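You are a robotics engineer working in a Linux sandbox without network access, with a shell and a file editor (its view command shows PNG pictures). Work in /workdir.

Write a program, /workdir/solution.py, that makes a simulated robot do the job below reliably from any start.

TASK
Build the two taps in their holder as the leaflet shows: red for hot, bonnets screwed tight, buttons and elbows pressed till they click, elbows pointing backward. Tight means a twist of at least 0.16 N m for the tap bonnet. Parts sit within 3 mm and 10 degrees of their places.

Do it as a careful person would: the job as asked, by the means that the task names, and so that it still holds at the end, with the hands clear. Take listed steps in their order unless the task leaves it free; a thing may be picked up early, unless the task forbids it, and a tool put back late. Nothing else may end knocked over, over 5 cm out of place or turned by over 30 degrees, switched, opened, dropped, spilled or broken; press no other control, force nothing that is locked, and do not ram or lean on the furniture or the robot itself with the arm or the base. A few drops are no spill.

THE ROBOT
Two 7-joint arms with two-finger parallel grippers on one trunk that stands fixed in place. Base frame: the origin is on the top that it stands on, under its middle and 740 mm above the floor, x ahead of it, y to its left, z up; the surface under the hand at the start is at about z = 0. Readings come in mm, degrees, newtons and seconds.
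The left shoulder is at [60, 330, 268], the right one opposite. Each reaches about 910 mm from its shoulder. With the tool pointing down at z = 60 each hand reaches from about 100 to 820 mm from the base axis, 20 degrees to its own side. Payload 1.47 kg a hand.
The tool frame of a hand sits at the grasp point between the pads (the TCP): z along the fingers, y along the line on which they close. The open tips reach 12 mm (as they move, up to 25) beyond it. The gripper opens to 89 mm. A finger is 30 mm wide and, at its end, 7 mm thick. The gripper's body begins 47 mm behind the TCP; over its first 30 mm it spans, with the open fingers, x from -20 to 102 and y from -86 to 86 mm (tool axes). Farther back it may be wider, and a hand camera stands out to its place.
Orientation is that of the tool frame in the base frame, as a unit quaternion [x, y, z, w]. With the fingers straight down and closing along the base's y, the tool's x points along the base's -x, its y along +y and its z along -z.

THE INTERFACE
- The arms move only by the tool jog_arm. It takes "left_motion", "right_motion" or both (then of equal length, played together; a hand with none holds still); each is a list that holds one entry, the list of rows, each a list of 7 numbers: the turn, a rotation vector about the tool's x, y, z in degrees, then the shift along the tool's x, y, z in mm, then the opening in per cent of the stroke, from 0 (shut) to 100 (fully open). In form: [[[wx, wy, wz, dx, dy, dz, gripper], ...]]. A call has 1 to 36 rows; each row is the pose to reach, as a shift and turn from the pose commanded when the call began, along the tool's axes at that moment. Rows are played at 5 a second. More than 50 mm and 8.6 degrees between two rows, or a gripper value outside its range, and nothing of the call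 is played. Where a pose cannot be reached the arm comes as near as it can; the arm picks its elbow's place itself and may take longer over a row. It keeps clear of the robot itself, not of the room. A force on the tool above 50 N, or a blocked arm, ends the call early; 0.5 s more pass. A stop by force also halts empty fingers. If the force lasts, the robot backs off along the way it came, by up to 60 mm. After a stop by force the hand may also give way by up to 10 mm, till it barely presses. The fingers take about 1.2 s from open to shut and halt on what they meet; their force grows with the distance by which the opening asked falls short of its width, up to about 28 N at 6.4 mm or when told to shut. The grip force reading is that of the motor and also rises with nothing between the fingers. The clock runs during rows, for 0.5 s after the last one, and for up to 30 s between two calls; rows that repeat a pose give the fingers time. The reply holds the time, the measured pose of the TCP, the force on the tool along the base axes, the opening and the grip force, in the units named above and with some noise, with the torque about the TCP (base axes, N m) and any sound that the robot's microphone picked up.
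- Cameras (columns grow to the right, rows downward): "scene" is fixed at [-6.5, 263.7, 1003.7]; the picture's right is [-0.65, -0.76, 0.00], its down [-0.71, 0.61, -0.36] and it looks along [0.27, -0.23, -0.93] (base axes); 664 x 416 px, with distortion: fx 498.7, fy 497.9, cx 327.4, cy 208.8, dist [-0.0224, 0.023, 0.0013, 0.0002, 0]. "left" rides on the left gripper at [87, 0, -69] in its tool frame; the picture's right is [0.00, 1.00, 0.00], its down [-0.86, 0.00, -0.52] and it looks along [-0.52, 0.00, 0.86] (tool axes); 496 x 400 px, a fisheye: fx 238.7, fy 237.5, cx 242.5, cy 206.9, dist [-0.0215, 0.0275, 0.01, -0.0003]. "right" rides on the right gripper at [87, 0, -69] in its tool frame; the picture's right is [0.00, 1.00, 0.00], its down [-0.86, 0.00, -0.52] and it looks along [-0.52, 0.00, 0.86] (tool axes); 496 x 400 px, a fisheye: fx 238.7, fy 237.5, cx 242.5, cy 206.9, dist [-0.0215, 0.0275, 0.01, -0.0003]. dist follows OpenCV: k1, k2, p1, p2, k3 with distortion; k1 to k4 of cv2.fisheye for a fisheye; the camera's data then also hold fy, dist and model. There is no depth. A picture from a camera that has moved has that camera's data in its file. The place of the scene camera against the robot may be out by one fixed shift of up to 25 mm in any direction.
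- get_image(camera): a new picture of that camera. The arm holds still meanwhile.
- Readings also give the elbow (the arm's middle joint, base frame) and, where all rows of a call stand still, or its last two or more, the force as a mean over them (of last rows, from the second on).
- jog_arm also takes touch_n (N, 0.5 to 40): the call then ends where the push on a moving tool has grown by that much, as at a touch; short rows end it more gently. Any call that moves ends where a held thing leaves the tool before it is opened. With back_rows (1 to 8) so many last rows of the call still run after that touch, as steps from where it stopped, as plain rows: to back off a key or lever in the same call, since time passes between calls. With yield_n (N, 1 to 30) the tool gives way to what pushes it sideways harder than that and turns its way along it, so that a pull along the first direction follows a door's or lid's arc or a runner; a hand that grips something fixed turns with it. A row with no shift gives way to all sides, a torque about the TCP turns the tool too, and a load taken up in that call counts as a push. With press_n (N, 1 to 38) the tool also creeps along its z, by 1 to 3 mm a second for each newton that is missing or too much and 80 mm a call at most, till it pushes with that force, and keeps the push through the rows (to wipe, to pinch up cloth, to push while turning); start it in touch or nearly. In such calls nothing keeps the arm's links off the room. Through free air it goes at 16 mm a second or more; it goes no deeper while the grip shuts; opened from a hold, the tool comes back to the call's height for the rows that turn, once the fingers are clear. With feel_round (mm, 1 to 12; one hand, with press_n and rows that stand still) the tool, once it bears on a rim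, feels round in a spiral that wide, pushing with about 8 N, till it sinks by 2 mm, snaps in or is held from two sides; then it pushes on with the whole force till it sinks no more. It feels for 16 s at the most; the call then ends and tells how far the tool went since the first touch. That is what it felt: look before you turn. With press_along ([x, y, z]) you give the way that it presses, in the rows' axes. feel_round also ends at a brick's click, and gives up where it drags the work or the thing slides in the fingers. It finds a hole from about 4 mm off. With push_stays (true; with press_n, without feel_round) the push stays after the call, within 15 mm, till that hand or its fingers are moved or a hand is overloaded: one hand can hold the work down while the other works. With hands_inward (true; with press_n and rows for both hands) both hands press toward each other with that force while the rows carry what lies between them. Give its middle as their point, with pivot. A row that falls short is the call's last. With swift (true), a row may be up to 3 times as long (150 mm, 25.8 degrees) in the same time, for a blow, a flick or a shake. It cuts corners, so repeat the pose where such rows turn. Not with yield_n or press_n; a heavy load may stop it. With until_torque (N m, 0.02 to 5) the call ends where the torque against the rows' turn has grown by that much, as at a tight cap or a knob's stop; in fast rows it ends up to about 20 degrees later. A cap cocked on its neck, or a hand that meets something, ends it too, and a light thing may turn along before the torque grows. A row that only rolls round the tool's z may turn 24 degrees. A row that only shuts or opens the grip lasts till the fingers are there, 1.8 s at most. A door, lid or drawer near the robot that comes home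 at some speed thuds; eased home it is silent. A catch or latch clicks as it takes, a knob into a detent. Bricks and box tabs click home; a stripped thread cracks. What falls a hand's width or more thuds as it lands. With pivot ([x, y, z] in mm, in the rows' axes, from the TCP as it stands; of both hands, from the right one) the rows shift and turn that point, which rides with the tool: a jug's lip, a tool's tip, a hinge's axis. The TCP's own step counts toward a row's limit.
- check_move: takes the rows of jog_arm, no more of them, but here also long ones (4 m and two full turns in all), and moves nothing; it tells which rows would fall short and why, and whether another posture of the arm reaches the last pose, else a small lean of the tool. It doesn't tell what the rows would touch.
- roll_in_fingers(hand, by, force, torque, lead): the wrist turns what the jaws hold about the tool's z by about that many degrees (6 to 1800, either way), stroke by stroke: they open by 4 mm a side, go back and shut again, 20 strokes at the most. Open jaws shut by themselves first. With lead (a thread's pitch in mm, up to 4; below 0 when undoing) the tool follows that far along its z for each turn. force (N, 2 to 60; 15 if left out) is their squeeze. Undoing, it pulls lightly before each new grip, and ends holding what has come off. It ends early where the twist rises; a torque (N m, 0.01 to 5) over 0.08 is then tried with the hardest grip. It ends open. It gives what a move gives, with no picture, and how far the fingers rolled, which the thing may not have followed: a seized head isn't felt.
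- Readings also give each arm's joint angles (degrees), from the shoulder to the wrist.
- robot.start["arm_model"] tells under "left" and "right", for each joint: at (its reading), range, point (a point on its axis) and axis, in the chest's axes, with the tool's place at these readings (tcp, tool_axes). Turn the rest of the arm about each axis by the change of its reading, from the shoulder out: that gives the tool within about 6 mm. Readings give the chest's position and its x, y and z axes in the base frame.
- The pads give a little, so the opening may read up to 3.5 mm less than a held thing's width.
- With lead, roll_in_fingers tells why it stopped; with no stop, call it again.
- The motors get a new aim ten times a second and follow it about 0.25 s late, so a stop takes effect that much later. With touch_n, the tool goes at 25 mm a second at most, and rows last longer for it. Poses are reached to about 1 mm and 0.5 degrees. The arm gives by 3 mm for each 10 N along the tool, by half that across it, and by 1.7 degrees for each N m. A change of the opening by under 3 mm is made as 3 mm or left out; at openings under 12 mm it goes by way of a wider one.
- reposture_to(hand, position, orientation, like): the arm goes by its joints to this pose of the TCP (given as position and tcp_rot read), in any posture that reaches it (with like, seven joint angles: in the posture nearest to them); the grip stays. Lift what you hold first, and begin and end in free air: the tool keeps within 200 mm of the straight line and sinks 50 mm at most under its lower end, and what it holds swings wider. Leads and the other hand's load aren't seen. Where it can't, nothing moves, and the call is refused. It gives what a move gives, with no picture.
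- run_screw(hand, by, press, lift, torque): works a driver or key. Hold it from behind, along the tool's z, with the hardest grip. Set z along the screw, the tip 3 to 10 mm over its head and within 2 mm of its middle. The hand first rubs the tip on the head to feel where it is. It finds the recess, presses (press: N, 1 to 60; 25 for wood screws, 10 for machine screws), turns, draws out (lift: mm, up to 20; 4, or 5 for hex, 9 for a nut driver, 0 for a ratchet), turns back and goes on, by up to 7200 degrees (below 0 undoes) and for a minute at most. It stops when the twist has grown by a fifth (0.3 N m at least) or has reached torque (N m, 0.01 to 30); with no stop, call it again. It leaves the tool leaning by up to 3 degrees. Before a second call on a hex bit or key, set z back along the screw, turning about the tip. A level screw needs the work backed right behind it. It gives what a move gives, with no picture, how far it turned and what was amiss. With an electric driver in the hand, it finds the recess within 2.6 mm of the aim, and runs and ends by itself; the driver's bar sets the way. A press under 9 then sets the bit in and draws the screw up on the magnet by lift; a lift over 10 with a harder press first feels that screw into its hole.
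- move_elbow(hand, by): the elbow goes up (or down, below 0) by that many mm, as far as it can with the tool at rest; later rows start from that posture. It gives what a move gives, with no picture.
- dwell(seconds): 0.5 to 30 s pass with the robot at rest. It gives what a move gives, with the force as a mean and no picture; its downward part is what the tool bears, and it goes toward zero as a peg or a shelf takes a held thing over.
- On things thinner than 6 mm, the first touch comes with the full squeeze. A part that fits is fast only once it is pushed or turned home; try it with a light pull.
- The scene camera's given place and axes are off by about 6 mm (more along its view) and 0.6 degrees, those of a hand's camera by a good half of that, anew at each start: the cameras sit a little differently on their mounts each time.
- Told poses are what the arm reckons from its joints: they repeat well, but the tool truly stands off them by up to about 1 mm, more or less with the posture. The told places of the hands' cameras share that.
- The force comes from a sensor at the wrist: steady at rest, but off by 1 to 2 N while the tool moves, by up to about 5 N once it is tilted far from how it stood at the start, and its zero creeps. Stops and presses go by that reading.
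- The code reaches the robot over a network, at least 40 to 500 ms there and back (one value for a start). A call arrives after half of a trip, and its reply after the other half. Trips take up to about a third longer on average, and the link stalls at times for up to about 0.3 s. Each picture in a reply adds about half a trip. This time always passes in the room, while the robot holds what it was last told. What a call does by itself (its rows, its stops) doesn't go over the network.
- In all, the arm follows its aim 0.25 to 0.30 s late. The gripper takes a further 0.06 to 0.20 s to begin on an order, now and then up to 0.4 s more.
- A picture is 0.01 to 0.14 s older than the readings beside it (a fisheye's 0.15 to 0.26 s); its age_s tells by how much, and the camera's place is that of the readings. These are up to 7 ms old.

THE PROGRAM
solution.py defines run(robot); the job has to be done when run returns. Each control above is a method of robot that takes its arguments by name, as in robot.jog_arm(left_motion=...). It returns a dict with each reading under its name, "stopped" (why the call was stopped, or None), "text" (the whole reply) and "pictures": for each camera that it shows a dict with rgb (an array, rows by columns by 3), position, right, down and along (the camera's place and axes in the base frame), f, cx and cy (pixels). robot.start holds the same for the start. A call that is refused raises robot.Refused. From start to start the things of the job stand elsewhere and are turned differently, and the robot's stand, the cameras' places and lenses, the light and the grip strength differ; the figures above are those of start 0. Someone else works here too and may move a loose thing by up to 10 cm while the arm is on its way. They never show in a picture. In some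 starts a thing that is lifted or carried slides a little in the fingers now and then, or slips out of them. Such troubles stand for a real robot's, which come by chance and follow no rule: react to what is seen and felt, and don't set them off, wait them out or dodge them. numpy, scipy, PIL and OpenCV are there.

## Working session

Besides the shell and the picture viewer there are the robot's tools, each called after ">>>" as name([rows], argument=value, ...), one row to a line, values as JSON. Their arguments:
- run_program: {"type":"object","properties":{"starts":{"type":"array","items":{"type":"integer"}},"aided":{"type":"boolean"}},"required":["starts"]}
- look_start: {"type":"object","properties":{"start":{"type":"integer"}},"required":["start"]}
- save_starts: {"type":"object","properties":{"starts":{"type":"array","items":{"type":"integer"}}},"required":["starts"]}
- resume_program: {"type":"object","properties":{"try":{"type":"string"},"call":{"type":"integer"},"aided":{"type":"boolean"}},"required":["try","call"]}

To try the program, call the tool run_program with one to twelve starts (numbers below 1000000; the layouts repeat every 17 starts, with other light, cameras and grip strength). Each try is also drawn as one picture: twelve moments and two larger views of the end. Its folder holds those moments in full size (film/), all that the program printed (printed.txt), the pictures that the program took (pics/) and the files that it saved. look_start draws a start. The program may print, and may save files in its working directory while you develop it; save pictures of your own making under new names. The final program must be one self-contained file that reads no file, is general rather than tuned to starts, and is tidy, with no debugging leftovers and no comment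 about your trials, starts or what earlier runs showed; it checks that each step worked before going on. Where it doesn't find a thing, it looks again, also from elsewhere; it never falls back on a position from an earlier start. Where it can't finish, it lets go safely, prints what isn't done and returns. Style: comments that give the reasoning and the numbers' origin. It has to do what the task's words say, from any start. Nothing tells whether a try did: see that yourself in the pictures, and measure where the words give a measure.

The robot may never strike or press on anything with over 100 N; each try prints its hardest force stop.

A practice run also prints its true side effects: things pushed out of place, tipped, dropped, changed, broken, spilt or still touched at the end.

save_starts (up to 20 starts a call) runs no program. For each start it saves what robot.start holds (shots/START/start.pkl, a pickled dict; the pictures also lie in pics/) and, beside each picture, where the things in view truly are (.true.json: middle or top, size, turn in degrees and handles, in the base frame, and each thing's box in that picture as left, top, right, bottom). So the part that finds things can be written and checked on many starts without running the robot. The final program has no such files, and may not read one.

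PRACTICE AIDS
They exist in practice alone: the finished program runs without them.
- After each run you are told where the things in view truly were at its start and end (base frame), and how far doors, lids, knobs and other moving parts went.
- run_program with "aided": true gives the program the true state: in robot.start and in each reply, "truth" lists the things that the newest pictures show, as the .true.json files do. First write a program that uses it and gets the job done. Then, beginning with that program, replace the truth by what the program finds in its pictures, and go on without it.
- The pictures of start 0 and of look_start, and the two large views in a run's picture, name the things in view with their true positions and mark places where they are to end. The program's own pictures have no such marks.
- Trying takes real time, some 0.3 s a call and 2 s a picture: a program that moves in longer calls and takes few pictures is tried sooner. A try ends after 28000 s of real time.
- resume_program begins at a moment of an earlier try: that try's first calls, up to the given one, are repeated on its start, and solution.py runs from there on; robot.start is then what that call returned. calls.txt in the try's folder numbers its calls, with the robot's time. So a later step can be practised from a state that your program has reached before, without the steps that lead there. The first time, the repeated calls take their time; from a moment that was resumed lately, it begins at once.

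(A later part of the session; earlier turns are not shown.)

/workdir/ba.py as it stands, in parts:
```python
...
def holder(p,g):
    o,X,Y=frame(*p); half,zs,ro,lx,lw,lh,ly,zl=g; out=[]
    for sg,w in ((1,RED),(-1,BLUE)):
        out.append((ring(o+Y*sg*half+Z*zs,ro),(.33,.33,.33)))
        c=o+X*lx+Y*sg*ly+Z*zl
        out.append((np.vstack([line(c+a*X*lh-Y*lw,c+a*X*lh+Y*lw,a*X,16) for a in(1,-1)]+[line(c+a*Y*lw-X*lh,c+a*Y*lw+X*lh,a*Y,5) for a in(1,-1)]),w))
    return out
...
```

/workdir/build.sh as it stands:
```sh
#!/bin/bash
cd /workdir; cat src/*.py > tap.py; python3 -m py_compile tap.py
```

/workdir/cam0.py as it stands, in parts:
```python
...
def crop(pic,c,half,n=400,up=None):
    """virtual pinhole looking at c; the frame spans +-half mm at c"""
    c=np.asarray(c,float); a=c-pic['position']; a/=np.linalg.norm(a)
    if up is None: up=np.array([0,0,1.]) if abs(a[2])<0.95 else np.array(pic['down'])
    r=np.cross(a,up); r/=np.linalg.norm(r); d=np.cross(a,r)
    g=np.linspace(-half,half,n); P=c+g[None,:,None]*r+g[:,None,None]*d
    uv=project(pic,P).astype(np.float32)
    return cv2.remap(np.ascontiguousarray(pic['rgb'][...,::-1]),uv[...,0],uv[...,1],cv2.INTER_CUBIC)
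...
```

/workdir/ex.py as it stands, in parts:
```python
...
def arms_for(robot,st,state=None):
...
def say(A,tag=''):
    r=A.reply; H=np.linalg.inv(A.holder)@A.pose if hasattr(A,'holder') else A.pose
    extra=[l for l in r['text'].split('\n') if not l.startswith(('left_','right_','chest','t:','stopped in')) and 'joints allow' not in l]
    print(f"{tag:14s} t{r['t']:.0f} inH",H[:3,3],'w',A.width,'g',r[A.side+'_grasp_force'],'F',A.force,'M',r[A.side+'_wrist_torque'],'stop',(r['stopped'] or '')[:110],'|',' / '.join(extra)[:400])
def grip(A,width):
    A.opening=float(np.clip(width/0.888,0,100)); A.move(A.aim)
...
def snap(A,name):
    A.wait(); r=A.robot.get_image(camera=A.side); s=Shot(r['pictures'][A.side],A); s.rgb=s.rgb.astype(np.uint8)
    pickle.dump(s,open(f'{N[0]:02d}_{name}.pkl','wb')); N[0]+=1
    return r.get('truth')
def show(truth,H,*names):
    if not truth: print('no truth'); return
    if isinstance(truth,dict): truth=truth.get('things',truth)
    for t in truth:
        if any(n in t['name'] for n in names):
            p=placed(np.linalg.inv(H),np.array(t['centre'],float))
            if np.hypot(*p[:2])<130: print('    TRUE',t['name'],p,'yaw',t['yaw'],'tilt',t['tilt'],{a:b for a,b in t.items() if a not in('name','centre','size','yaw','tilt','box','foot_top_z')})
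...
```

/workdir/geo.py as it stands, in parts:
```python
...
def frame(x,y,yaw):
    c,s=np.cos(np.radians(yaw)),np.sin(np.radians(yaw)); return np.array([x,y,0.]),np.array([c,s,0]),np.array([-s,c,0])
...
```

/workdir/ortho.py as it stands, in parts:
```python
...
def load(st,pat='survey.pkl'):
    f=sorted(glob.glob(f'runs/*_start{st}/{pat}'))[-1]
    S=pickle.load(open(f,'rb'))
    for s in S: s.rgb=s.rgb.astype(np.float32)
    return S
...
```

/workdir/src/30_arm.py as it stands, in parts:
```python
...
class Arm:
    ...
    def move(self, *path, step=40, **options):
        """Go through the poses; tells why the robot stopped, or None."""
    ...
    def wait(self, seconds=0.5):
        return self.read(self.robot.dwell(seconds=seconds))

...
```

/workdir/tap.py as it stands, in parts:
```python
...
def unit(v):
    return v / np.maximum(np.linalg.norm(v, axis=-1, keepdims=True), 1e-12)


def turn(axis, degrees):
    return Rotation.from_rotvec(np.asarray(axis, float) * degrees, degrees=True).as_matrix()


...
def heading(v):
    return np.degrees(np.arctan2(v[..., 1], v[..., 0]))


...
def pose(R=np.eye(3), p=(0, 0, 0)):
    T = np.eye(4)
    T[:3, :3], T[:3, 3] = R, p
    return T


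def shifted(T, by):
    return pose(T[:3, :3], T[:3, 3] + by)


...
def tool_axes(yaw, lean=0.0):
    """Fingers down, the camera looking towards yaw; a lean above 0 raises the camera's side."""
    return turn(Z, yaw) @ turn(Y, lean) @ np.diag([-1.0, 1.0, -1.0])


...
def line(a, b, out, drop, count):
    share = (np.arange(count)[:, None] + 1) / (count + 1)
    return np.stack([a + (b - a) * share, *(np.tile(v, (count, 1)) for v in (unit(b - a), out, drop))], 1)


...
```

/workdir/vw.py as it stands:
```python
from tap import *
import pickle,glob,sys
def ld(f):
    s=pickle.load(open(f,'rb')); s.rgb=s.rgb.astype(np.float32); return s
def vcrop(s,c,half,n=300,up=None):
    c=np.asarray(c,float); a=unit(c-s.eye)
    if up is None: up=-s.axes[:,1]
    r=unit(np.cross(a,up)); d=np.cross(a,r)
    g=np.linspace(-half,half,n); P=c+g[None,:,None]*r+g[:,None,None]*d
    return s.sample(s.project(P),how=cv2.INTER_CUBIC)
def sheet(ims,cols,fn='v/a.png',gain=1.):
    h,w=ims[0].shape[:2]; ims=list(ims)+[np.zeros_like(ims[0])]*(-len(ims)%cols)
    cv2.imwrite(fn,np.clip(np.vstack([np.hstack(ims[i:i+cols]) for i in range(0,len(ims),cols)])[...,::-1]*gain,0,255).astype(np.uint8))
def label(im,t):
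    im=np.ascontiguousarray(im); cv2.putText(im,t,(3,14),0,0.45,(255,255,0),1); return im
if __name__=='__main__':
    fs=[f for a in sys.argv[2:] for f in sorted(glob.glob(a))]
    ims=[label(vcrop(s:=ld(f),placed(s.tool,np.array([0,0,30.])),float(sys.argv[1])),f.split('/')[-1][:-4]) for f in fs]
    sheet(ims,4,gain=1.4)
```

>>> resume_program(try="021_start25", call=504, aided=true)

```text
start 25: the program ran to its end; ended at 940 s after 43 calls; force stops 0; side effects: none; picture: runs/022_start25/film.png
truly, at the start (base frame, mm): tap block middle [342.0, -110.0, 28.0], turned -165.0 degrees; valve seal middle [430.0, 26.0, 6.0], turned -160.0 degrees; red plunger middle [405.0, 428.0, 23.0], turned -152.0 degrees; spring middle [317.0, 207.0, 13.0], turned 58.0 degrees; brass washer middle [366.0, 278.0, 16.0], turned -92.0 degrees; valve seal middle [437.0, 291.0, 12.0], turned -66.0 degrees; blue plunger middle [197.0, 160.0, 23.0], turned 70.0 degrees; spring middle [337.0, 340.0, 13.0], turned -135.0 degrees; brass washer middle [365.0, 218.0, 16.0], turned -92.0 degrees; tap bonnet middle [249.0, -256.0, 12.0], turned 121.0 degrees; red push button middle [467.0, 95.0, 7.0], turned -20.0 degrees; red hose elbow middle [506.0, -258.0, 8.0], turned 70.0 degrees; tap bonnet middle [428.0, -238.0, 12.0], turned -103.0 degrees; blue push button middle [295.0, 388.0, 7.0], turned -90.0 degrees; blue hose elbow middle [338.0, -267.0, 8.0], turned -79.0 degrees; parts board middle [339.0, 279.0, 7.0], turned -92.0 degrees
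truly, at the end (base frame, mm): tap block middle [320.0, 30.0, 38.0], turned -89.0 degrees; red plunger middle [298.0, 72.0, 73.0], turned -153.0 degrees; brass washer middle [298.0, 71.0, 72.0], turned -2.0 degrees; tap bonnet middle [299.0, -12.0, 68.0], turned 122.0 degrees; red push button middle [466.0, 95.0, 7.0], turned -20.0 degrees; red hose elbow middle [506.0, -258.0, 8.0], turned 70.0 degrees; tap bonnet middle [428.0, -238.0, 12.0], turned -103.0 degrees; blue push button middle [299.0, -12.0, 95.0], turned 89.0 degrees; blue hose elbow middle [356.0, -12.0, 64.0], turned -98.0 degrees; tap leaflet middle [613.0, 27.0, 133.0], turned -87.0 degrees; filter housing middle [268.0, 492.0, 58.0], turned -90.0 degrees; filter housing middle [363.0, 492.0, 58.0], turned -90.0 degrees; white cartridge middle [258.0, 582.0, 35.0], turned -90.0 degrees; green cartridge middle [333.0, 582.0, 35.0], turned -90.0 degrees; parts board middle [343.0, 279.0, 7.0], turned -91.0 degrees; filter housing middle [458.0, 492.0, 58.0], turned -90.0 degrees
 50.44 -41.38  80.56] w 20.9 g 28.3 F [-1.4 -0.7  5.3] M [-0.09, -0.04, -0.01] stop  | 
push           t916 inH [ 50.64 -41.37  80.46] w 20.9 g 27.8 F [-1.9 -1.6  7.5] M [-0.12, -0.01, -0.01] stop  | 
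push           t917 inH [ 50.64 -41.17  80.46] w 20.9 g 27.7 F [-1.9 -3.2 11.3] M [-0.15, -0.01, -0.01] stop  | 
push           t918 inH [ 50.54 -40.98  80.36] w 20.9 g 28.0 F [-2.4 -4.  13.6] M [-0.18, 0.02, 0.0] stop  | 
push           t919 inH [ 50.84 -40.97  80.36] w 20.9 g 27.8 F [-2.9 -3.1 14.9] M [-0.16, 0.01, -0.01] stop  | 
push           t920 inH [ 50.94 -40.97  80.36] w 20.9 g 27.9 F [-3.8 -3.8 17.1] M [-0.19, 0.03, -0.01] stop  | 
push           t921 inH [ 51.04 -40.87  80.26] w 20.9 g 28.2 F [-4.5 -4.6 19.5] M [-0.21, 0.05, -0.01] stop  | 
push           t922 inH [ 51.54 -41.07  79.76] w 20.9 g 27.7 F [-5.2 -5.6 21.5] M [-0.21, 0.05, -0.01] stop  | 
push           t922 inH [ 51.84 -41.17  78.46] w 20.9 g 27.5 F [-4.1 -6.2 22.5] M [-0.22, 0.01, 0.0] stop  | 
push           t923 inH [ 51.84 -41.07  77.16] w 20.9 g 27.5 F [-4.1 -6.3 22.4] M [-0.2, 0.03, 0.0] stop  | 
push           t924 inH [ 52.14 -40.87  76.46] w 20.9 g 28.6 F [-4.2 -6.6 23. ] M [-0.18, 0.03, -0.01] stop  | 
push           t925 inH [ 52.24 -40.87  75.36] w 20.9 g 27.6 F [-4.5 -6.9 23.2] M [-0.18, 0.03, 0.0] stop  | 
push           t926 inH [ 52.54 -40.97  73.46] w 20.9 g 27.8 F [-3.9 -6.4 22.1] M [-0.16, 0.0, 0.0] stop  | 
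    TRUE tap block [23.62  0.81 38.16] yaw -89.0 tilt 1 {}
    TRUE blue hose elbow [ 59.64 -41.17  64.16] yaw -90.0 tilt 1 {}
relax          t928 inH [ 52.54 -40.97  73.46] w 20.9 g 28.2 F [-5.9 -6.5 22.6] M [-0.16, 0.04, 0.0] stop  | 
turn           t929 inH [ 52.74 -41.17  73.36] w 20.9 g 28.0 F [-4.  -6.3 21.8] M [-0.14, 0.04, 0.01] stop  | 
    TRUE tap block [23.62  0.81 38.16] yaw -89.0 tilt 1 {}
    TRUE blue hose elbow [ 60.64 -41.17  64.16] yaw -94.0 tilt 1 {}
turn           t931 inH [ 52.84 -41.37  73.36] w 20.9 g 28.4 F [-4.1 -6.3 22.1] M [-0.19, 0.03, 0.01] stop  | 
    TRUE tap block [23.62  0.81 38.16] yaw -89.0 tilt 1 {}
    TRUE blue hose elbow [ 59.64 -42.17  63.16] yaw -98.0 tilt 1 {}
turn           t933 inH [ 52.94 -41.67  71.66] w 20.9 g 27.7 F [-3.5 -7.3 20.2] M [-0.21, 0.04, 0.05] stop  | 
    TRUE tap block [23.62  0.81 38.16] yaw -89.0 tilt 1 {}
    TRUE blue hose elbow [ 59.64 -42.17  63.16] yaw -98.0 tilt 1 {}
    TRUE tap block [22.62 -0.19 38.16] yaw -89.0 tilt 0 {}
    TRUE blue hose elbow [ 58.64 -42.17  64.16] yaw -98.0 tilt 0 {}
```

```bash
cd /workdir; head -8 runs/022_start25/printed.txt | cut -c1-220; grep -c heard runs/022_start25/printed.txt runs/021_start25/printed.txt; tail -44 runs/022_start25/calls.txt | tr '\n' ';'; python3 vw.py 45 runs/022_start25/0[1235]_e.pkl runs/021_start25/0[1345]_*.pkl
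```

```text
at             t907 inH [ 49.84 -42.48  80.26] w 33.5 g 0.1 F [-0.4  0.4  0.2] M [-0.06, -0.05, -0.01] stop  | 
grip           t908 inH [ 49.84 -42.48  80.36] w 20.9 g 27.8 F [-0.3  0.2  0.6] M [-0.04, -0.03, 0.0] stop  | 
    TRUE blue hose elbow [ 50.64 -34.17  65.16] yaw -6.0 tilt 0 {}
turned         t912 inH [ 50.24 -41.68  80.66] w 20.9 g 27.9 F [-0.3  0.5  0.4] M [-0.07, -0.05, -0.01] stop  | 
    TRUE blue hose elbow [ 58.64 -42.17  65.16] yaw -91.0 tilt 0 {}
push           t915 inH [ 50.34 -41.48  80.56] w 20.9 g 27.6 F [-0.5  0.2  2.7] M [-0.07, -0.06, -0.01] stop  | 
push           t916 inH [ 50.44 -41.38  80.56] w 20.9 g 28.3 F [-1.4 -0.7  5.3] M [-0.09, -0.04, -0.01] stop  | 
push           t916 inH [ 50.64 -41.37  80.46] w 20.9 g 27.8 F [-1.9 -1.6  7.5] M [-0.12, -0.01, -0.01] stop  | 
runs/022_start25/printed.txt:0
runs/021_start25/printed.txt:0
504 897.9 s get_image;505 899.1 s jog_arm;506 901.7 s jog_arm;507 902.6 s jog_arm;508 903.7 s dwell;509 903.8 s get_image;510 906.9 s jog_arm;511 908.4 s jog_arm;512 909.5 s dwell;513 909.6 s get_image;514 912.5 s jog_arm;515 913.6 s dwell;516 913.7 s get_image;517 914.7 s jog_arm;518 915.5 s jog_arm;519 916.4 s jog_arm;520 917.3 s jog_arm;521 918.1 s jog_arm;522 919.0 s jog_arm;523 919.9 s jog_arm;524 920.8 s jog_arm;525 921.6 s jog_arm;526 922.5 s jog_arm;527 923.4 s jog_arm;528 924.2 s jog_arm;529 925.1 s jog_arm;530 926.0 s jog_arm;531 927.1 s dwell;532 927.2 s get_image;533 928.1 s jog_arm;534 929.0 s jog_arm;535 930.1 s dwell;536 930.2 s get_image;537 931.1 s jog_arm;538 932.2 s dwell;539 932.3 s get_image;540 933.3 s jog_arm;541 934.4 s dwell;542 934.5 s get_image;543 935.6 s jog_arm;544 937.3 s jog_arm;545 938.4 s jog_arm;546 939.5 s dwell;547 939.6 s get_image;
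```

View /workdir/v/a.png

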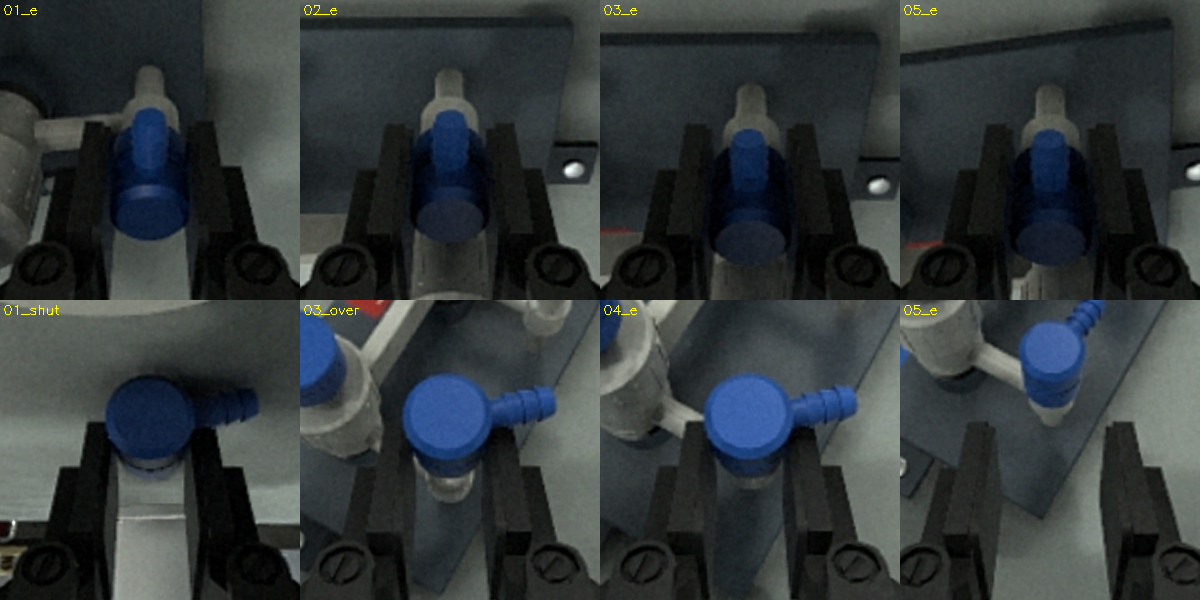

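```bash
cd /workdir; cat > solution.py <<'EOF'
import sys,pickle
sys.path.insert(0,'/workdir')
from ex import *
def run(robot):
    L,R=arms_for(robot,8,'/workdir/runs/014_start25/arms.pkl'); A=R
    grip(A,34); A.move(shifted(A.aim,32*Z)); grip(A,0); show(snap(A,'e'),A.holder,'elbow')
    A.move(shifted(A.aim,-15*Z),step=2,touch_n=3); say(A,'touch')
    for i in range(18):
        A.move(shifted(A.aim,-1.5*Z+0.15*A.force*(1,1,0)),step=2); say(A,'push')
        if A.force[2]>42 or 'heard' in A.reply['text']: print({k:v for k,v in A.reply.items() if not k.startswith(('left','right','chest','text','truth'))}); break
    show(snap(A,'e'),A.holder,'elbow','block')
    A.move(shifted(A.pose,0*Z)); say(A,'relax')
    A.move(shifted(A.aim,30*Z)); show(snap(A,'e'),A.holder,'elbow','block')
    grip(A,34); A.move(A.holder@pose(tool_axes(180),(50,-42,55+25)),step=8); grip(A,0)
    for k in range(3):
        A.move(A.aim@pose(turn(Z,4))); say(A,'turn'); show(snap(A,'e'),A.holder,'elbow','block')
    A.move(A.aim@pose(turn(Z,-12))); 
    grip(A,34); A.move(shifted(A.aim,60*Z)); show(snap(A,'e'),A.holder,'elbow','block')
EOF
```

```text
(no output)
```

>>> resume_program(try="022_start25", call=516, aided=true)

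```text
start 25: the program ran to its end; ended at 949 s after 38 calls; force stops 0; side effects: none; picture: runs/023_start25/film.png
truly, at the start (base frame, mm): tap block middle [342.0, -110.0, 28.0], turned -165.0 degrees; valve seal middle [430.0, 26.0, 6.0], turned -160.0 degrees; red plunger middle [405.0, 428.0, 23.0], turned -152.0 degrees; spring middle [317.0, 207.0, 13.0], turned 58.0 degrees; brass washer middle [366.0, 278.0, 16.0], turned -92.0 degrees; valve seal middle [437.0, 291.0, 12.0], turned -66.0 degrees; blue plunger middle [197.0, 160.0, 23.0], turned 70.0 degrees; spring middle [337.0, 340.0, 13.0], turned -135.0 degrees; brass washer middle [365.0, 218.0, 16.0], turned -92.0 degrees; tap bonnet middle [249.0, -256.0, 12.0], turned 121.0 degrees; red push button middle [467.0, 95.0, 7.0], turned -20.0 degrees; red hose elbow middle [506.0, -258.0, 8.0], turned 70.0 degrees; tap bonnet middle [428.0, -238.0, 12.0], turned -103.0 degrees; blue push button middle [295.0, 388.0, 7.0], turned -90.0 degrees; blue hose elbow middle [338.0, -267.0, 8.0], turned -79.0 degrees; parts board middle [339.0, 279.0, 7.0], turned -92.0 degrees
truly, at the end (base frame, mm): tap block middle [320.0, 31.0, 38.0], turned -90.0 degrees; red plunger middle [298.0, 72.0, 73.0], turned -154.0 degrees; brass washer middle [298.0, 71.0, 72.0], turned -3.0 degrees; tap bonnet middle [298.0, -11.0, 68.0], turned 122.0 degrees; red push button middle [466.0, 95.0, 7.0], turned -20.0 degrees; red hose elbow middle [506.0, -258.0, 8.0], turned 70.0 degrees; tap bonnet middle [428.0, -238.0, 12.0], turned -103.0 degrees; blue push button middle [298.0, -11.0, 95.0], turned 88.0 degrees; blue hose elbow middle [356.0, -11.0, 64.0], turned -91.0 degrees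; tap leaflet middle [613.0, 27.0, 133.0], turned -87.0 degrees; filter housing middle [268.0, 492.0, 58.0], turned -90.0 degrees; filter housing middle [363.0, 492.0, 58.0], turned -90.0 degrees; white cartridge middle [258.0, 582.0, 35.0], turned -90.0 degrees; green cartridge middle [333.0, 582.0, 35.0], turned -90.0 degrees; parts board middle [343.0, 279.0, 7.0], turned -91.0 degrees; filter housing middle [458.0, 492.0, 58.0], turned -90.0 degrees
       t921 inH [ 50.64 -41.17 102.96] w 0.0 g 21.9 F [-0.4  0.3  1.1] M [-0.06, -0.04, -0.01] stop stopped in row 7 (right hand): the force on the tool changed by as much as was asked; the commanded pose now l | 
push           t921 inH [ 50.64 -41.07 102.86] w 0.0 g 22.2 F [-0.6  0.2  2.9] M [-0.06, -0.04, -0.01] stop  | 
push           t922 inH [ 50.44 -41.28 102.76] w 0.0 g 21.8 F [0.  0.5 5.9] M [-0.07, -0.05, -0.01] stop  | 
push           t923 inH [ 50.94 -40.67 102.76] w 0.0 g 22.3 F [-1.3 -0.8  8.5] M [-0.1, 0.0, 0.0] stop  | 
push           t924 inH [ 51.14 -40.57 102.76] w 0.0 g 21.9 F [-1.5 -1.7 12. ] M [-0.12, 0.05, -0.01] stop  | 
push           t925 inH [ 51.54 -40.37 102.66] w 0.0 g 21.9 F [-2.  -2.3 14. ] M [-0.16, 0.05, -0.01] stop  | 
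push           t926 inH [ 51.14 -40.47 102.56] w 0.0 g 21.9 F [-1.7 -1.9 16.9] M [-0.15, 0.02, -0.01] stop  | 
push           t927 inH [ 51.54 -40.07 102.46] w 0.0 g 22.0 F [-1.9 -2.2 18.5] M [-0.17, 0.03, -0.01] stop  | 
push           t928 inH [ 51.44 -40.07 102.36] w 0.0 g 21.6 F [-1.5 -1.8 19.9] M [-0.17, 0.0, -0.02] stop  | 
push           t928 inH [ 51.14 -40.47 101.66] w 0.0 g 22.1 F [-1.7 -2.9 22.2] M [-0.16, 0.06, 0.02] stop  | heard: snap
{'stopped': None, 't': 928.4, 'heard': 'snap', 'pictures': {}}
    TRUE tap block [22.62  0.81 38.16] yaw -89.0 tilt 0 {}
    TRUE blue hose elbow [ 59.64 -41.17  64.16] yaw -91.0 tilt 1 {}
relax          t930 inH [ 50.94 -40.77 101.76] w 0.0 g 22.1 F [-0.9 -1.8 18.5] M [-0.11, 0.04, 0.04] stop  | 
    TRUE tap block [22.62 -0.19 38.16] yaw -90.0 tilt 0 {}
    TRUE blue hose elbow [ 58.64 -43.17  64.16] yaw -91.0 tilt 0 {}
turn           t938 inH [ 50.24 -41.08  80.56] w 20.9 g 28.0 F [-0.1 -0.2  0.2] M [-0.05, -0.07, -0.01] stop  | heard: pop
    TRUE tap block [22.62  0.81 38.16] yaw -90.0 tilt 0 {}
    TRUE blue hose elbow [ 58.64 -42.17  64.16] yaw -95.0 tilt 0 {}
turn           t940 inH [ 50.14 -41.28  80.36] w 20.9 g 27.2 F [-0.4  0.2  0.4] M [-0.03, -0.05, -0.01] stop  | 
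    TRUE tap block [22.62  0.81 38.16] yaw -90.0 tilt 0 {}
    TRUE blue hose elbow [ 58.64 -42.17  64.16] yaw -99.0 tilt 0 {}
turn           t943 inH [ 50.24 -41.28  80.36] w 20.9 g 28.0 F [-0.4  0.2  0.3] M [-0.04, -0.06, 0.0] stop  | 
    TRUE tap block [22.62  0.81 38.16] yaw -90.0 tilt 0 {}
    TRUE blue hose elbow [ 57.64 -43.17  64.16] yaw -103.0 tilt 0 {}
    TRUE tap block [22.62  0.81 38.16] yaw -90.0 tilt 0 {}
    TRUE blue hose elbow [ 58.64 -41.17  64.16] yaw -91.0 tilt 0 {}
```

```bash
cd /workdir
cat > solution.py <<'EOF'
import sys,pickle
sys.path.insert(0,'/workdir')
from ex import *
def run(robot):
    L,R=arms_for(robot,8,'/workdir/runs/014_start25/arms.pkl'); A=R
    A.move(R.holder@pose(tool_axes(heading(A.pose[:3,1])-90),(0,-42,87)),step=10); grip(A,0); say(A,'grip')
    for k in range(16):
        A.move(A.aim@pose(turn(Z,1.5))); A.wait(); say(A,'turn'); 
        if k%3==2: show(snap(A,'b'),A.holder,'bonnet','block')
EOF
```

```text
(no output)
```

>>> resume_program(try="018_start25", call=393, aided=true)

```text
start 25: the program ran to its end; ended at 761 s after 44 calls; force stops 0; side effects: tap bonnet0 is still touched; picture: runs/024_start25/film.png
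truly, at the start (base frame, mm): tap block middle [342.0, -110.0, 28.0], turned -165.0 degrees; valve seal middle [430.0, 26.0, 6.0], turned -160.0 degrees; red plunger middle [405.0, 428.0, 23.0], turned -152.0 degrees; spring middle [317.0, 207.0, 13.0], turned 58.0 degrees; brass washer middle [366.0, 278.0, 16.0], turned -92.0 degrees; valve seal middle [437.0, 291.0, 12.0], turned -66.0 degrees; blue plunger middle [197.0, 160.0, 23.0], turned 70.0 degrees; spring middle [337.0, 340.0, 13.0], turned -135.0 degrees; brass washer middle [365.0, 218.0, 16.0], turned -92.0 degrees; tap bonnet middle [249.0, -256.0, 12.0], turned 121.0 degrees; red push button middle [467.0, 95.0, 7.0], turned -20.0 degrees; red hose elbow middle [506.0, -258.0, 8.0], turned 70.0 degrees; tap bonnet middle [428.0, -238.0, 12.0], turned -103.0 degrees; blue push button middle [295.0, 388.0, 7.0], turned -90.0 degrees; blue hose elbow middle [338.0, -267.0, 8.0], turned -79.0 degrees; parts board middle [339.0, 279.0, 7.0], turned -92.0 degrees
truly, at the end (base frame, mm): tap block middle [320.0, 30.0, 38.0], turned -91.0 degrees; red plunger middle [298.0, 71.0, 73.0], turned -153.0 degrees; brass washer middle [298.0, 71.0, 72.0], turned -2.0 degrees; blue plunger middle [297.0, -13.0, 73.0], turned 69.0 degrees; tap bonnet middle [297.0, -12.0, 68.0], turned 121.0 degrees; red push button middle [466.0, 95.0, 7.0], turned -20.0 degrees; tap bonnet middle [428.0, -238.0, 12.0], turned -103.0 degrees; blue push button middle [295.0, 388.0, 7.0], turned -90.0 degrees; blue hose elbow middle [338.0, -267.0, 8.0], turned -79.0 degrees; filter housing middle [268.0, 492.0, 58.0], turned -90.0 degrees; filter housing middle [363.0, 492.0, 58.0], turned -90.0 degrees; white cartridge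 middle [258.0, 582.0, 35.0], turned -90.0 degrees; green cartridge middle [333.0, 582.0, 35.0], turned -90.0 degrees; parts board middle [343.0, 280.0, 7.0], turned -91.0 degrees; tap leaflet middle [613.0, 27.0, 133.0], turned -87.0 degrees; filter housing middle [458.0, 492.0, 58.0], turned -90.0 degrees
     t723 inH [ -0.36 -41.91  86.86] w 33.8 g 27.7 F [-0.2  0.3  0.4] M [-0.05, -0.02, -0.01] stop  | 
turn           t725 inH [ -0.46 -41.81  86.86] w 33.8 g 28.1 F [-0.4  0.3  0.4] M [-0.06, 0.02, 0.21] stop  | 
turn           t727 inH [ -0.36 -41.81  86.86] w 34.6 g 28.0 F [-2.6 -0.3  1.1] M [-0.07, 0.01, 0.6] stop  | 
turn           t729 inH [ -0.26 -41.91  86.86] w 34.6 g 28.0 F [ 0.  -0.5  0.3] M [-0.07, -0.05, 0.53] stop  | 
    TRUE tap block [22.62 -0.19 38.16] yaw -91.0 tilt 0 {}
    TRUE tap bonnet [ -0.36 -42.21  68.16] yaw 121.0 tilt 0 {}
turn           t732 inH [ -0.46 -41.61  86.76] w 34.6 g 28.4 F [-0.6  0.7  0.4] M [-0.03, -0.03, 0.53] stop  | 
turn           t734 inH [ -0.56 -41.61  86.76] w 34.9 g 27.9 F [-0.1  0.1  0.4] M [-0.04, -0.02, 0.49] stop  | 
turn           t736 inH [ -0.46 -41.51  86.76] w 34.9 g 27.8 F [-2.7 -0.2  1.2] M [-0.05, 0.0, 0.46] stop  | 
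    TRUE tap block [22.62 -0.19 38.16] yaw -91.0 tilt 0 {}
    TRUE tap bonnet [ -0.36 -42.21  68.16] yaw 121.0 tilt 0 {}
turn           t739 inH [ -0.36 -41.61  86.76] w 34.9 g 27.7 F [-0.2 -0.6  0.4] M [-0.05, -0.05, 0.45] stop  | 
turn           t741 inH [ -0.46 -41.51  86.76] w 34.9 g 28.1 F [-0.3  0.3  0.1] M [-0.02, -0.04, 0.42] stop  | 
turn           t743 inH [ -0.26 -41.91  86.76] w 34.9 g 27.9 F [-0.4 -0.6  0.7] M [-0.08, -0.01, 0.36] stop  | 
    TRUE tap block [22.62 -0.19 38.16] yaw -91.0 tilt 0 {}
    TRUE tap bonnet [ -0.36 -42.21  68.16] yaw 121.0 tilt 0 {}
turn           t747 inH [ -0.36 -41.61  86.76] w 34.9 g 28.1 F [-0.6  0.8  0.4] M [-0.03, -0.04, 0.37] stop  | 
turn           t749 inH [ -0.26 -41.71  86.76] w 34.9 g 27.9 F [-0.3  0.1  0.4] M [-0.04, -0.06, 0.35] stop  | 
turn           t750 inH [ -0.36 -41.61  86.76] w 34.9 g 27.8 F [-0.4  0.6  0.3] M [-0.04, -0.05, 0.31] stop  | 
    TRUE tap block [22.62 -0.19 38.16] yaw -91.0 tilt 0 {}
    TRUE tap bonnet [ -0.36 -42.21  68.16] yaw 121.0 tilt 0 {}
turn           t754 inH [ -0.36 -41.51  86.76] w 34.9 g 27.5 F [-0.3  0.5  0.5] M [-0.08, -0.05, 0.29] stop  | 
turn           t756 inH [ -0.36 -41.51  86.76] w 34.6 g 28.1 F [-0.2  0.5  0.4] M [-0.06, -0.04, 0.26] stop  | 
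turn           t758 inH [ -0.36 -41.41  86.76] w 34.6 g 28.3 F [-0.3  0.3  0.5] M [-0.04, -0.06, 0.24] stop  | 
    TRUE tap block [22.62 -0.19 38.16] yaw -91.0 tilt 0 {}
    TRUE tap bonnet [ -0.36 -42.21  68.16] yaw 121.0 tilt 0 {}
turn           t761 inH [ -0.26 -41.81  86.76] w 34.6 g 28.0 F [-0.4  1.3  0.8] M [-0.01, -0.09, 0.13] stop  |
```

```bash
cd /workdir
cat body.py | head -40; python3 - <<'EOF'
import pickle
d=pickle.load(open('/workdir/runs/007_start2/shots2.pkl','rb'))
print(type(d),len(d)); 
for e in d: print([ (type(x).__name__, getattr(x,'shape',x if not isinstance(x,dict) else '')) for x in e])
EOF
sed -n '/shots2/,+1p' runs/007_start2/solution.py | head; grep -n -B12 shots2 runs/007_start2/solution.py | cut -c1-220
```

```text
from tap import *
import pickle,cam0,types
ims=[]
for st in (1,6,9,15):
    d=pickle.load(open(f'shots/{st}/start.pkl','rb')); pic=d['pictures']['scene']
    im=cv2.resize(pic['rgb'][...,::-1],None,fx=1.1,fy=1.1)
    for side in ('left','right'):
        A=Arm(types.SimpleNamespace(start=d),side)
        B=A.body(A.q[None])[0]
        for b,r,l in zip(B,BODY[:,4],BODY[:,0]):
            z=(b-pic['position'])@pic['along']
            if z<50: continue
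            uv=cam0.project(pic,b)*1.1
            cv2.circle(im,tuple(int(x) for x in uv),int(r*pic['f']/z*1.1),[(255,0,0),(0,200,0),(0,0,255)][int(l)%3],1,cv2.LINE_AA)
    ims.append(im)
cam0.sheet(ims,2,'v/a.png')
<class 'list'> 5
[('dict', ''), ('ndarray', (3,)), ('ndarray', (3, 3)), ('float', 36.0), ('list', [41.6, -30.0, -0.1, 144.5, -0.3, 65.5, -138.4])]
[('dict', ''), ('ndarray', (3,)), ('ndarray', (3, 3)), ('float', 36.0), ('list', [41.4, -30.3, -0.1, 144.7, -0.2, 65.3, -48.6])]
[('dict', ''), ('ndarray', (3,)), ('ndarray', (3, 3)), ('float', 88.7), ('list', [41.4, -29.7, -0.2, 144.2, 0.0, 65.8, -48.9])]
[('dict', ''), ('ndarray', (3,)), ('ndarray', (3, 3)), ('float', 13.3), ('list', [41.3, -30.3, 0.0, 144.7, -0.2, 65.4, -48.6])]
[('dict', ''), ('ndarray', (3,)), ('ndarray', (3, 3)), ('float', 13.3), ('list', [39.3, -29.8, 1.7, 144.4, 0.8, 65.5, 40.3])]
    shots2=[]
    rep(Rr,[300,-100,200],down(0))
        shots2.append((robot.get_image(camera='left')['pictures']['left'],Rr.p,Rr.R,r['right_grip_width'],r['right_joint angles']))
    pickle.dump(shots2,open('shots2.pkl','wb'))
35-    view(Rr,'holder',H,-90,-20,150,20)
36-    c=np.array([176,-136,28.])
37-    for yaw in (18,-72,-162,-252): view(Rr,'block',c,yaw,0,160,10)
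38-    for yaw in (18,-162,-252): view(Rr,'block',c,yaw,0,160,38)
39-    for yaw in (-162,-252): view(Rr,'block',c,yaw,-25,160,40)
40-    c=np.array([397,-197,12.]); view(Rr,'bonnet',c,-90,0,105,0); view(Rr,'bonnet',c,-90,0,135,42); view(Rr,'bonnet',c,-60,-22,145,42)
41-    c=np.array([316,-160,10.]); view(Rr,'elbow',c,-107,0,100,0)
42-    for yaw in (-17,-107,-197): view(Rr,'elbow',c,yaw,0,135,42)
43-    for yaw in (-17,-107): view(Rr,'elbow',c,yaw,-22,145,42)
44-    for g in (100,40,20,0): view(Rr,'fingers',np.array([330,-300,0.]),-90,0,200,30,g)
45-    pickle.dump(shots,open('shots.pkl','wb'))
46-    # the right hand seen by the left one
47:    shots2=[]
48-    rep(Rr,[300,-100,200],down(0))
49-    Rr.go([300,-100,200],down(0),g=40)
50-    R=Rot.from_euler('z',-90,degrees=True).as_matrix()@Rot.from_euler('y',-50,degrees=True).as_matrix()@down(0)
51-    rep(L,[300,60,230],R)
52-    for yaw,g in ((0,40),(-90,40),(-90,100),(-90,15),(-180,15)):
53-        rep(Rr,[300,-120,230],down(yaw)); Rr.go([300,-120,230],down(yaw),g=g); r=Rr.take(robot.dwell(seconds=1.5))
54:        shots2.append((robot.get_image(camera='left')['pictures']['left'],Rr.p,Rr.R,r['right_grip_width'],r['right_joint angles']))
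55:    pickle.dump(shots2,open('shots2.pkl','wb'))
```

```bash
cd /workdir; cat > src/25_hand.py <<'EOF'


# ---------------------------------------------------------------- the hand

PAD = 15.0   # half the width of a finger


def reach(width):
    """How far the fingertips stand beyond the TCP; they swing on an arc as they open."""
    return float(np.interp(width, (0, 8, 27, 36, 52.7, 70.7, 88.7), (24.4, 25.1, 25.1, 24.5, 22.4, 18.3, 12.4)))


def hand_boxes(width):
    """The fingers, and the rest of the hand, as boxes (two corners each) in the tool frame."""
    gap, tip = width / 2, reach(width)
    fingers = np.array([((-PAD, gap, tip - 9), (PAD, gap + 7, tip)),
                        ((-PAD, gap, tip - 40), (PAD, gap + 9, tip - 9)),
                        ((-10, gap + 7, tip - 30), (10, gap + 15, tip - 9))])
    links = np.array([((-15, gap, tip - 52), (15, gap + 28, tip - 30)),
                      ((-15, 0, -66), (15, gap + 44, tip - 52)),
                      ((-15, 0, -90), (15, min(gap + 50, 86), tip - 62))])
    rest = np.array([((-32, -54, -150), (32, 54, -47)), ((30, -16, -112), (80, 16, -80)),
                     ((70, -20, -100), (112, 20, -55)), ((-58, -18, -150), (-30, 18, -72))])
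    return np.r_[fingers, fingers * (1, -1, 1)], np.r_[links, links * (1, -1, 1), rest]
EOF
./build.sh; python3 - <<'EOF'
from tap import *
import pickle,cam0
d=pickle.load(open('/workdir/runs/007_start2/shots2.pkl','rb'))
ims=[]
for pic,p,R,w,q in d:
    c=p+R@np.array([20,0,-50]); half=115; n=520
    im=np.clip(cam0.crop(pic,c,half,n).astype(float)*2,0,255).astype(np.uint8)
    a=unit(c-pic['position']); r=unit(np.cross(a,Z)); dn=np.cross(a,r)
    def pr(P):
        v=P-pic['position']; v=v*(np.linalg.norm(c-pic['position'])/(v@a)); return (int((v@r/half+1)*n/2),int((v@dn/half+1)*n/2))
    for k,B in enumerate(hand_boxes(w)):
        for lo,hi in B:
            C=[p+R@np.array(v) for v in itertools.product(*zip(lo,hi))]
            for i in range(8):
                for b in (1,2,4):
                    if not i&b: cv2.line(im,pr(C[i]),pr(C[i|b]),(0,255*k,255),1)
    ims.append(im)
cam0.sheet(ims,3,'v/a.png')
EOF
```

```text
(no output)
```

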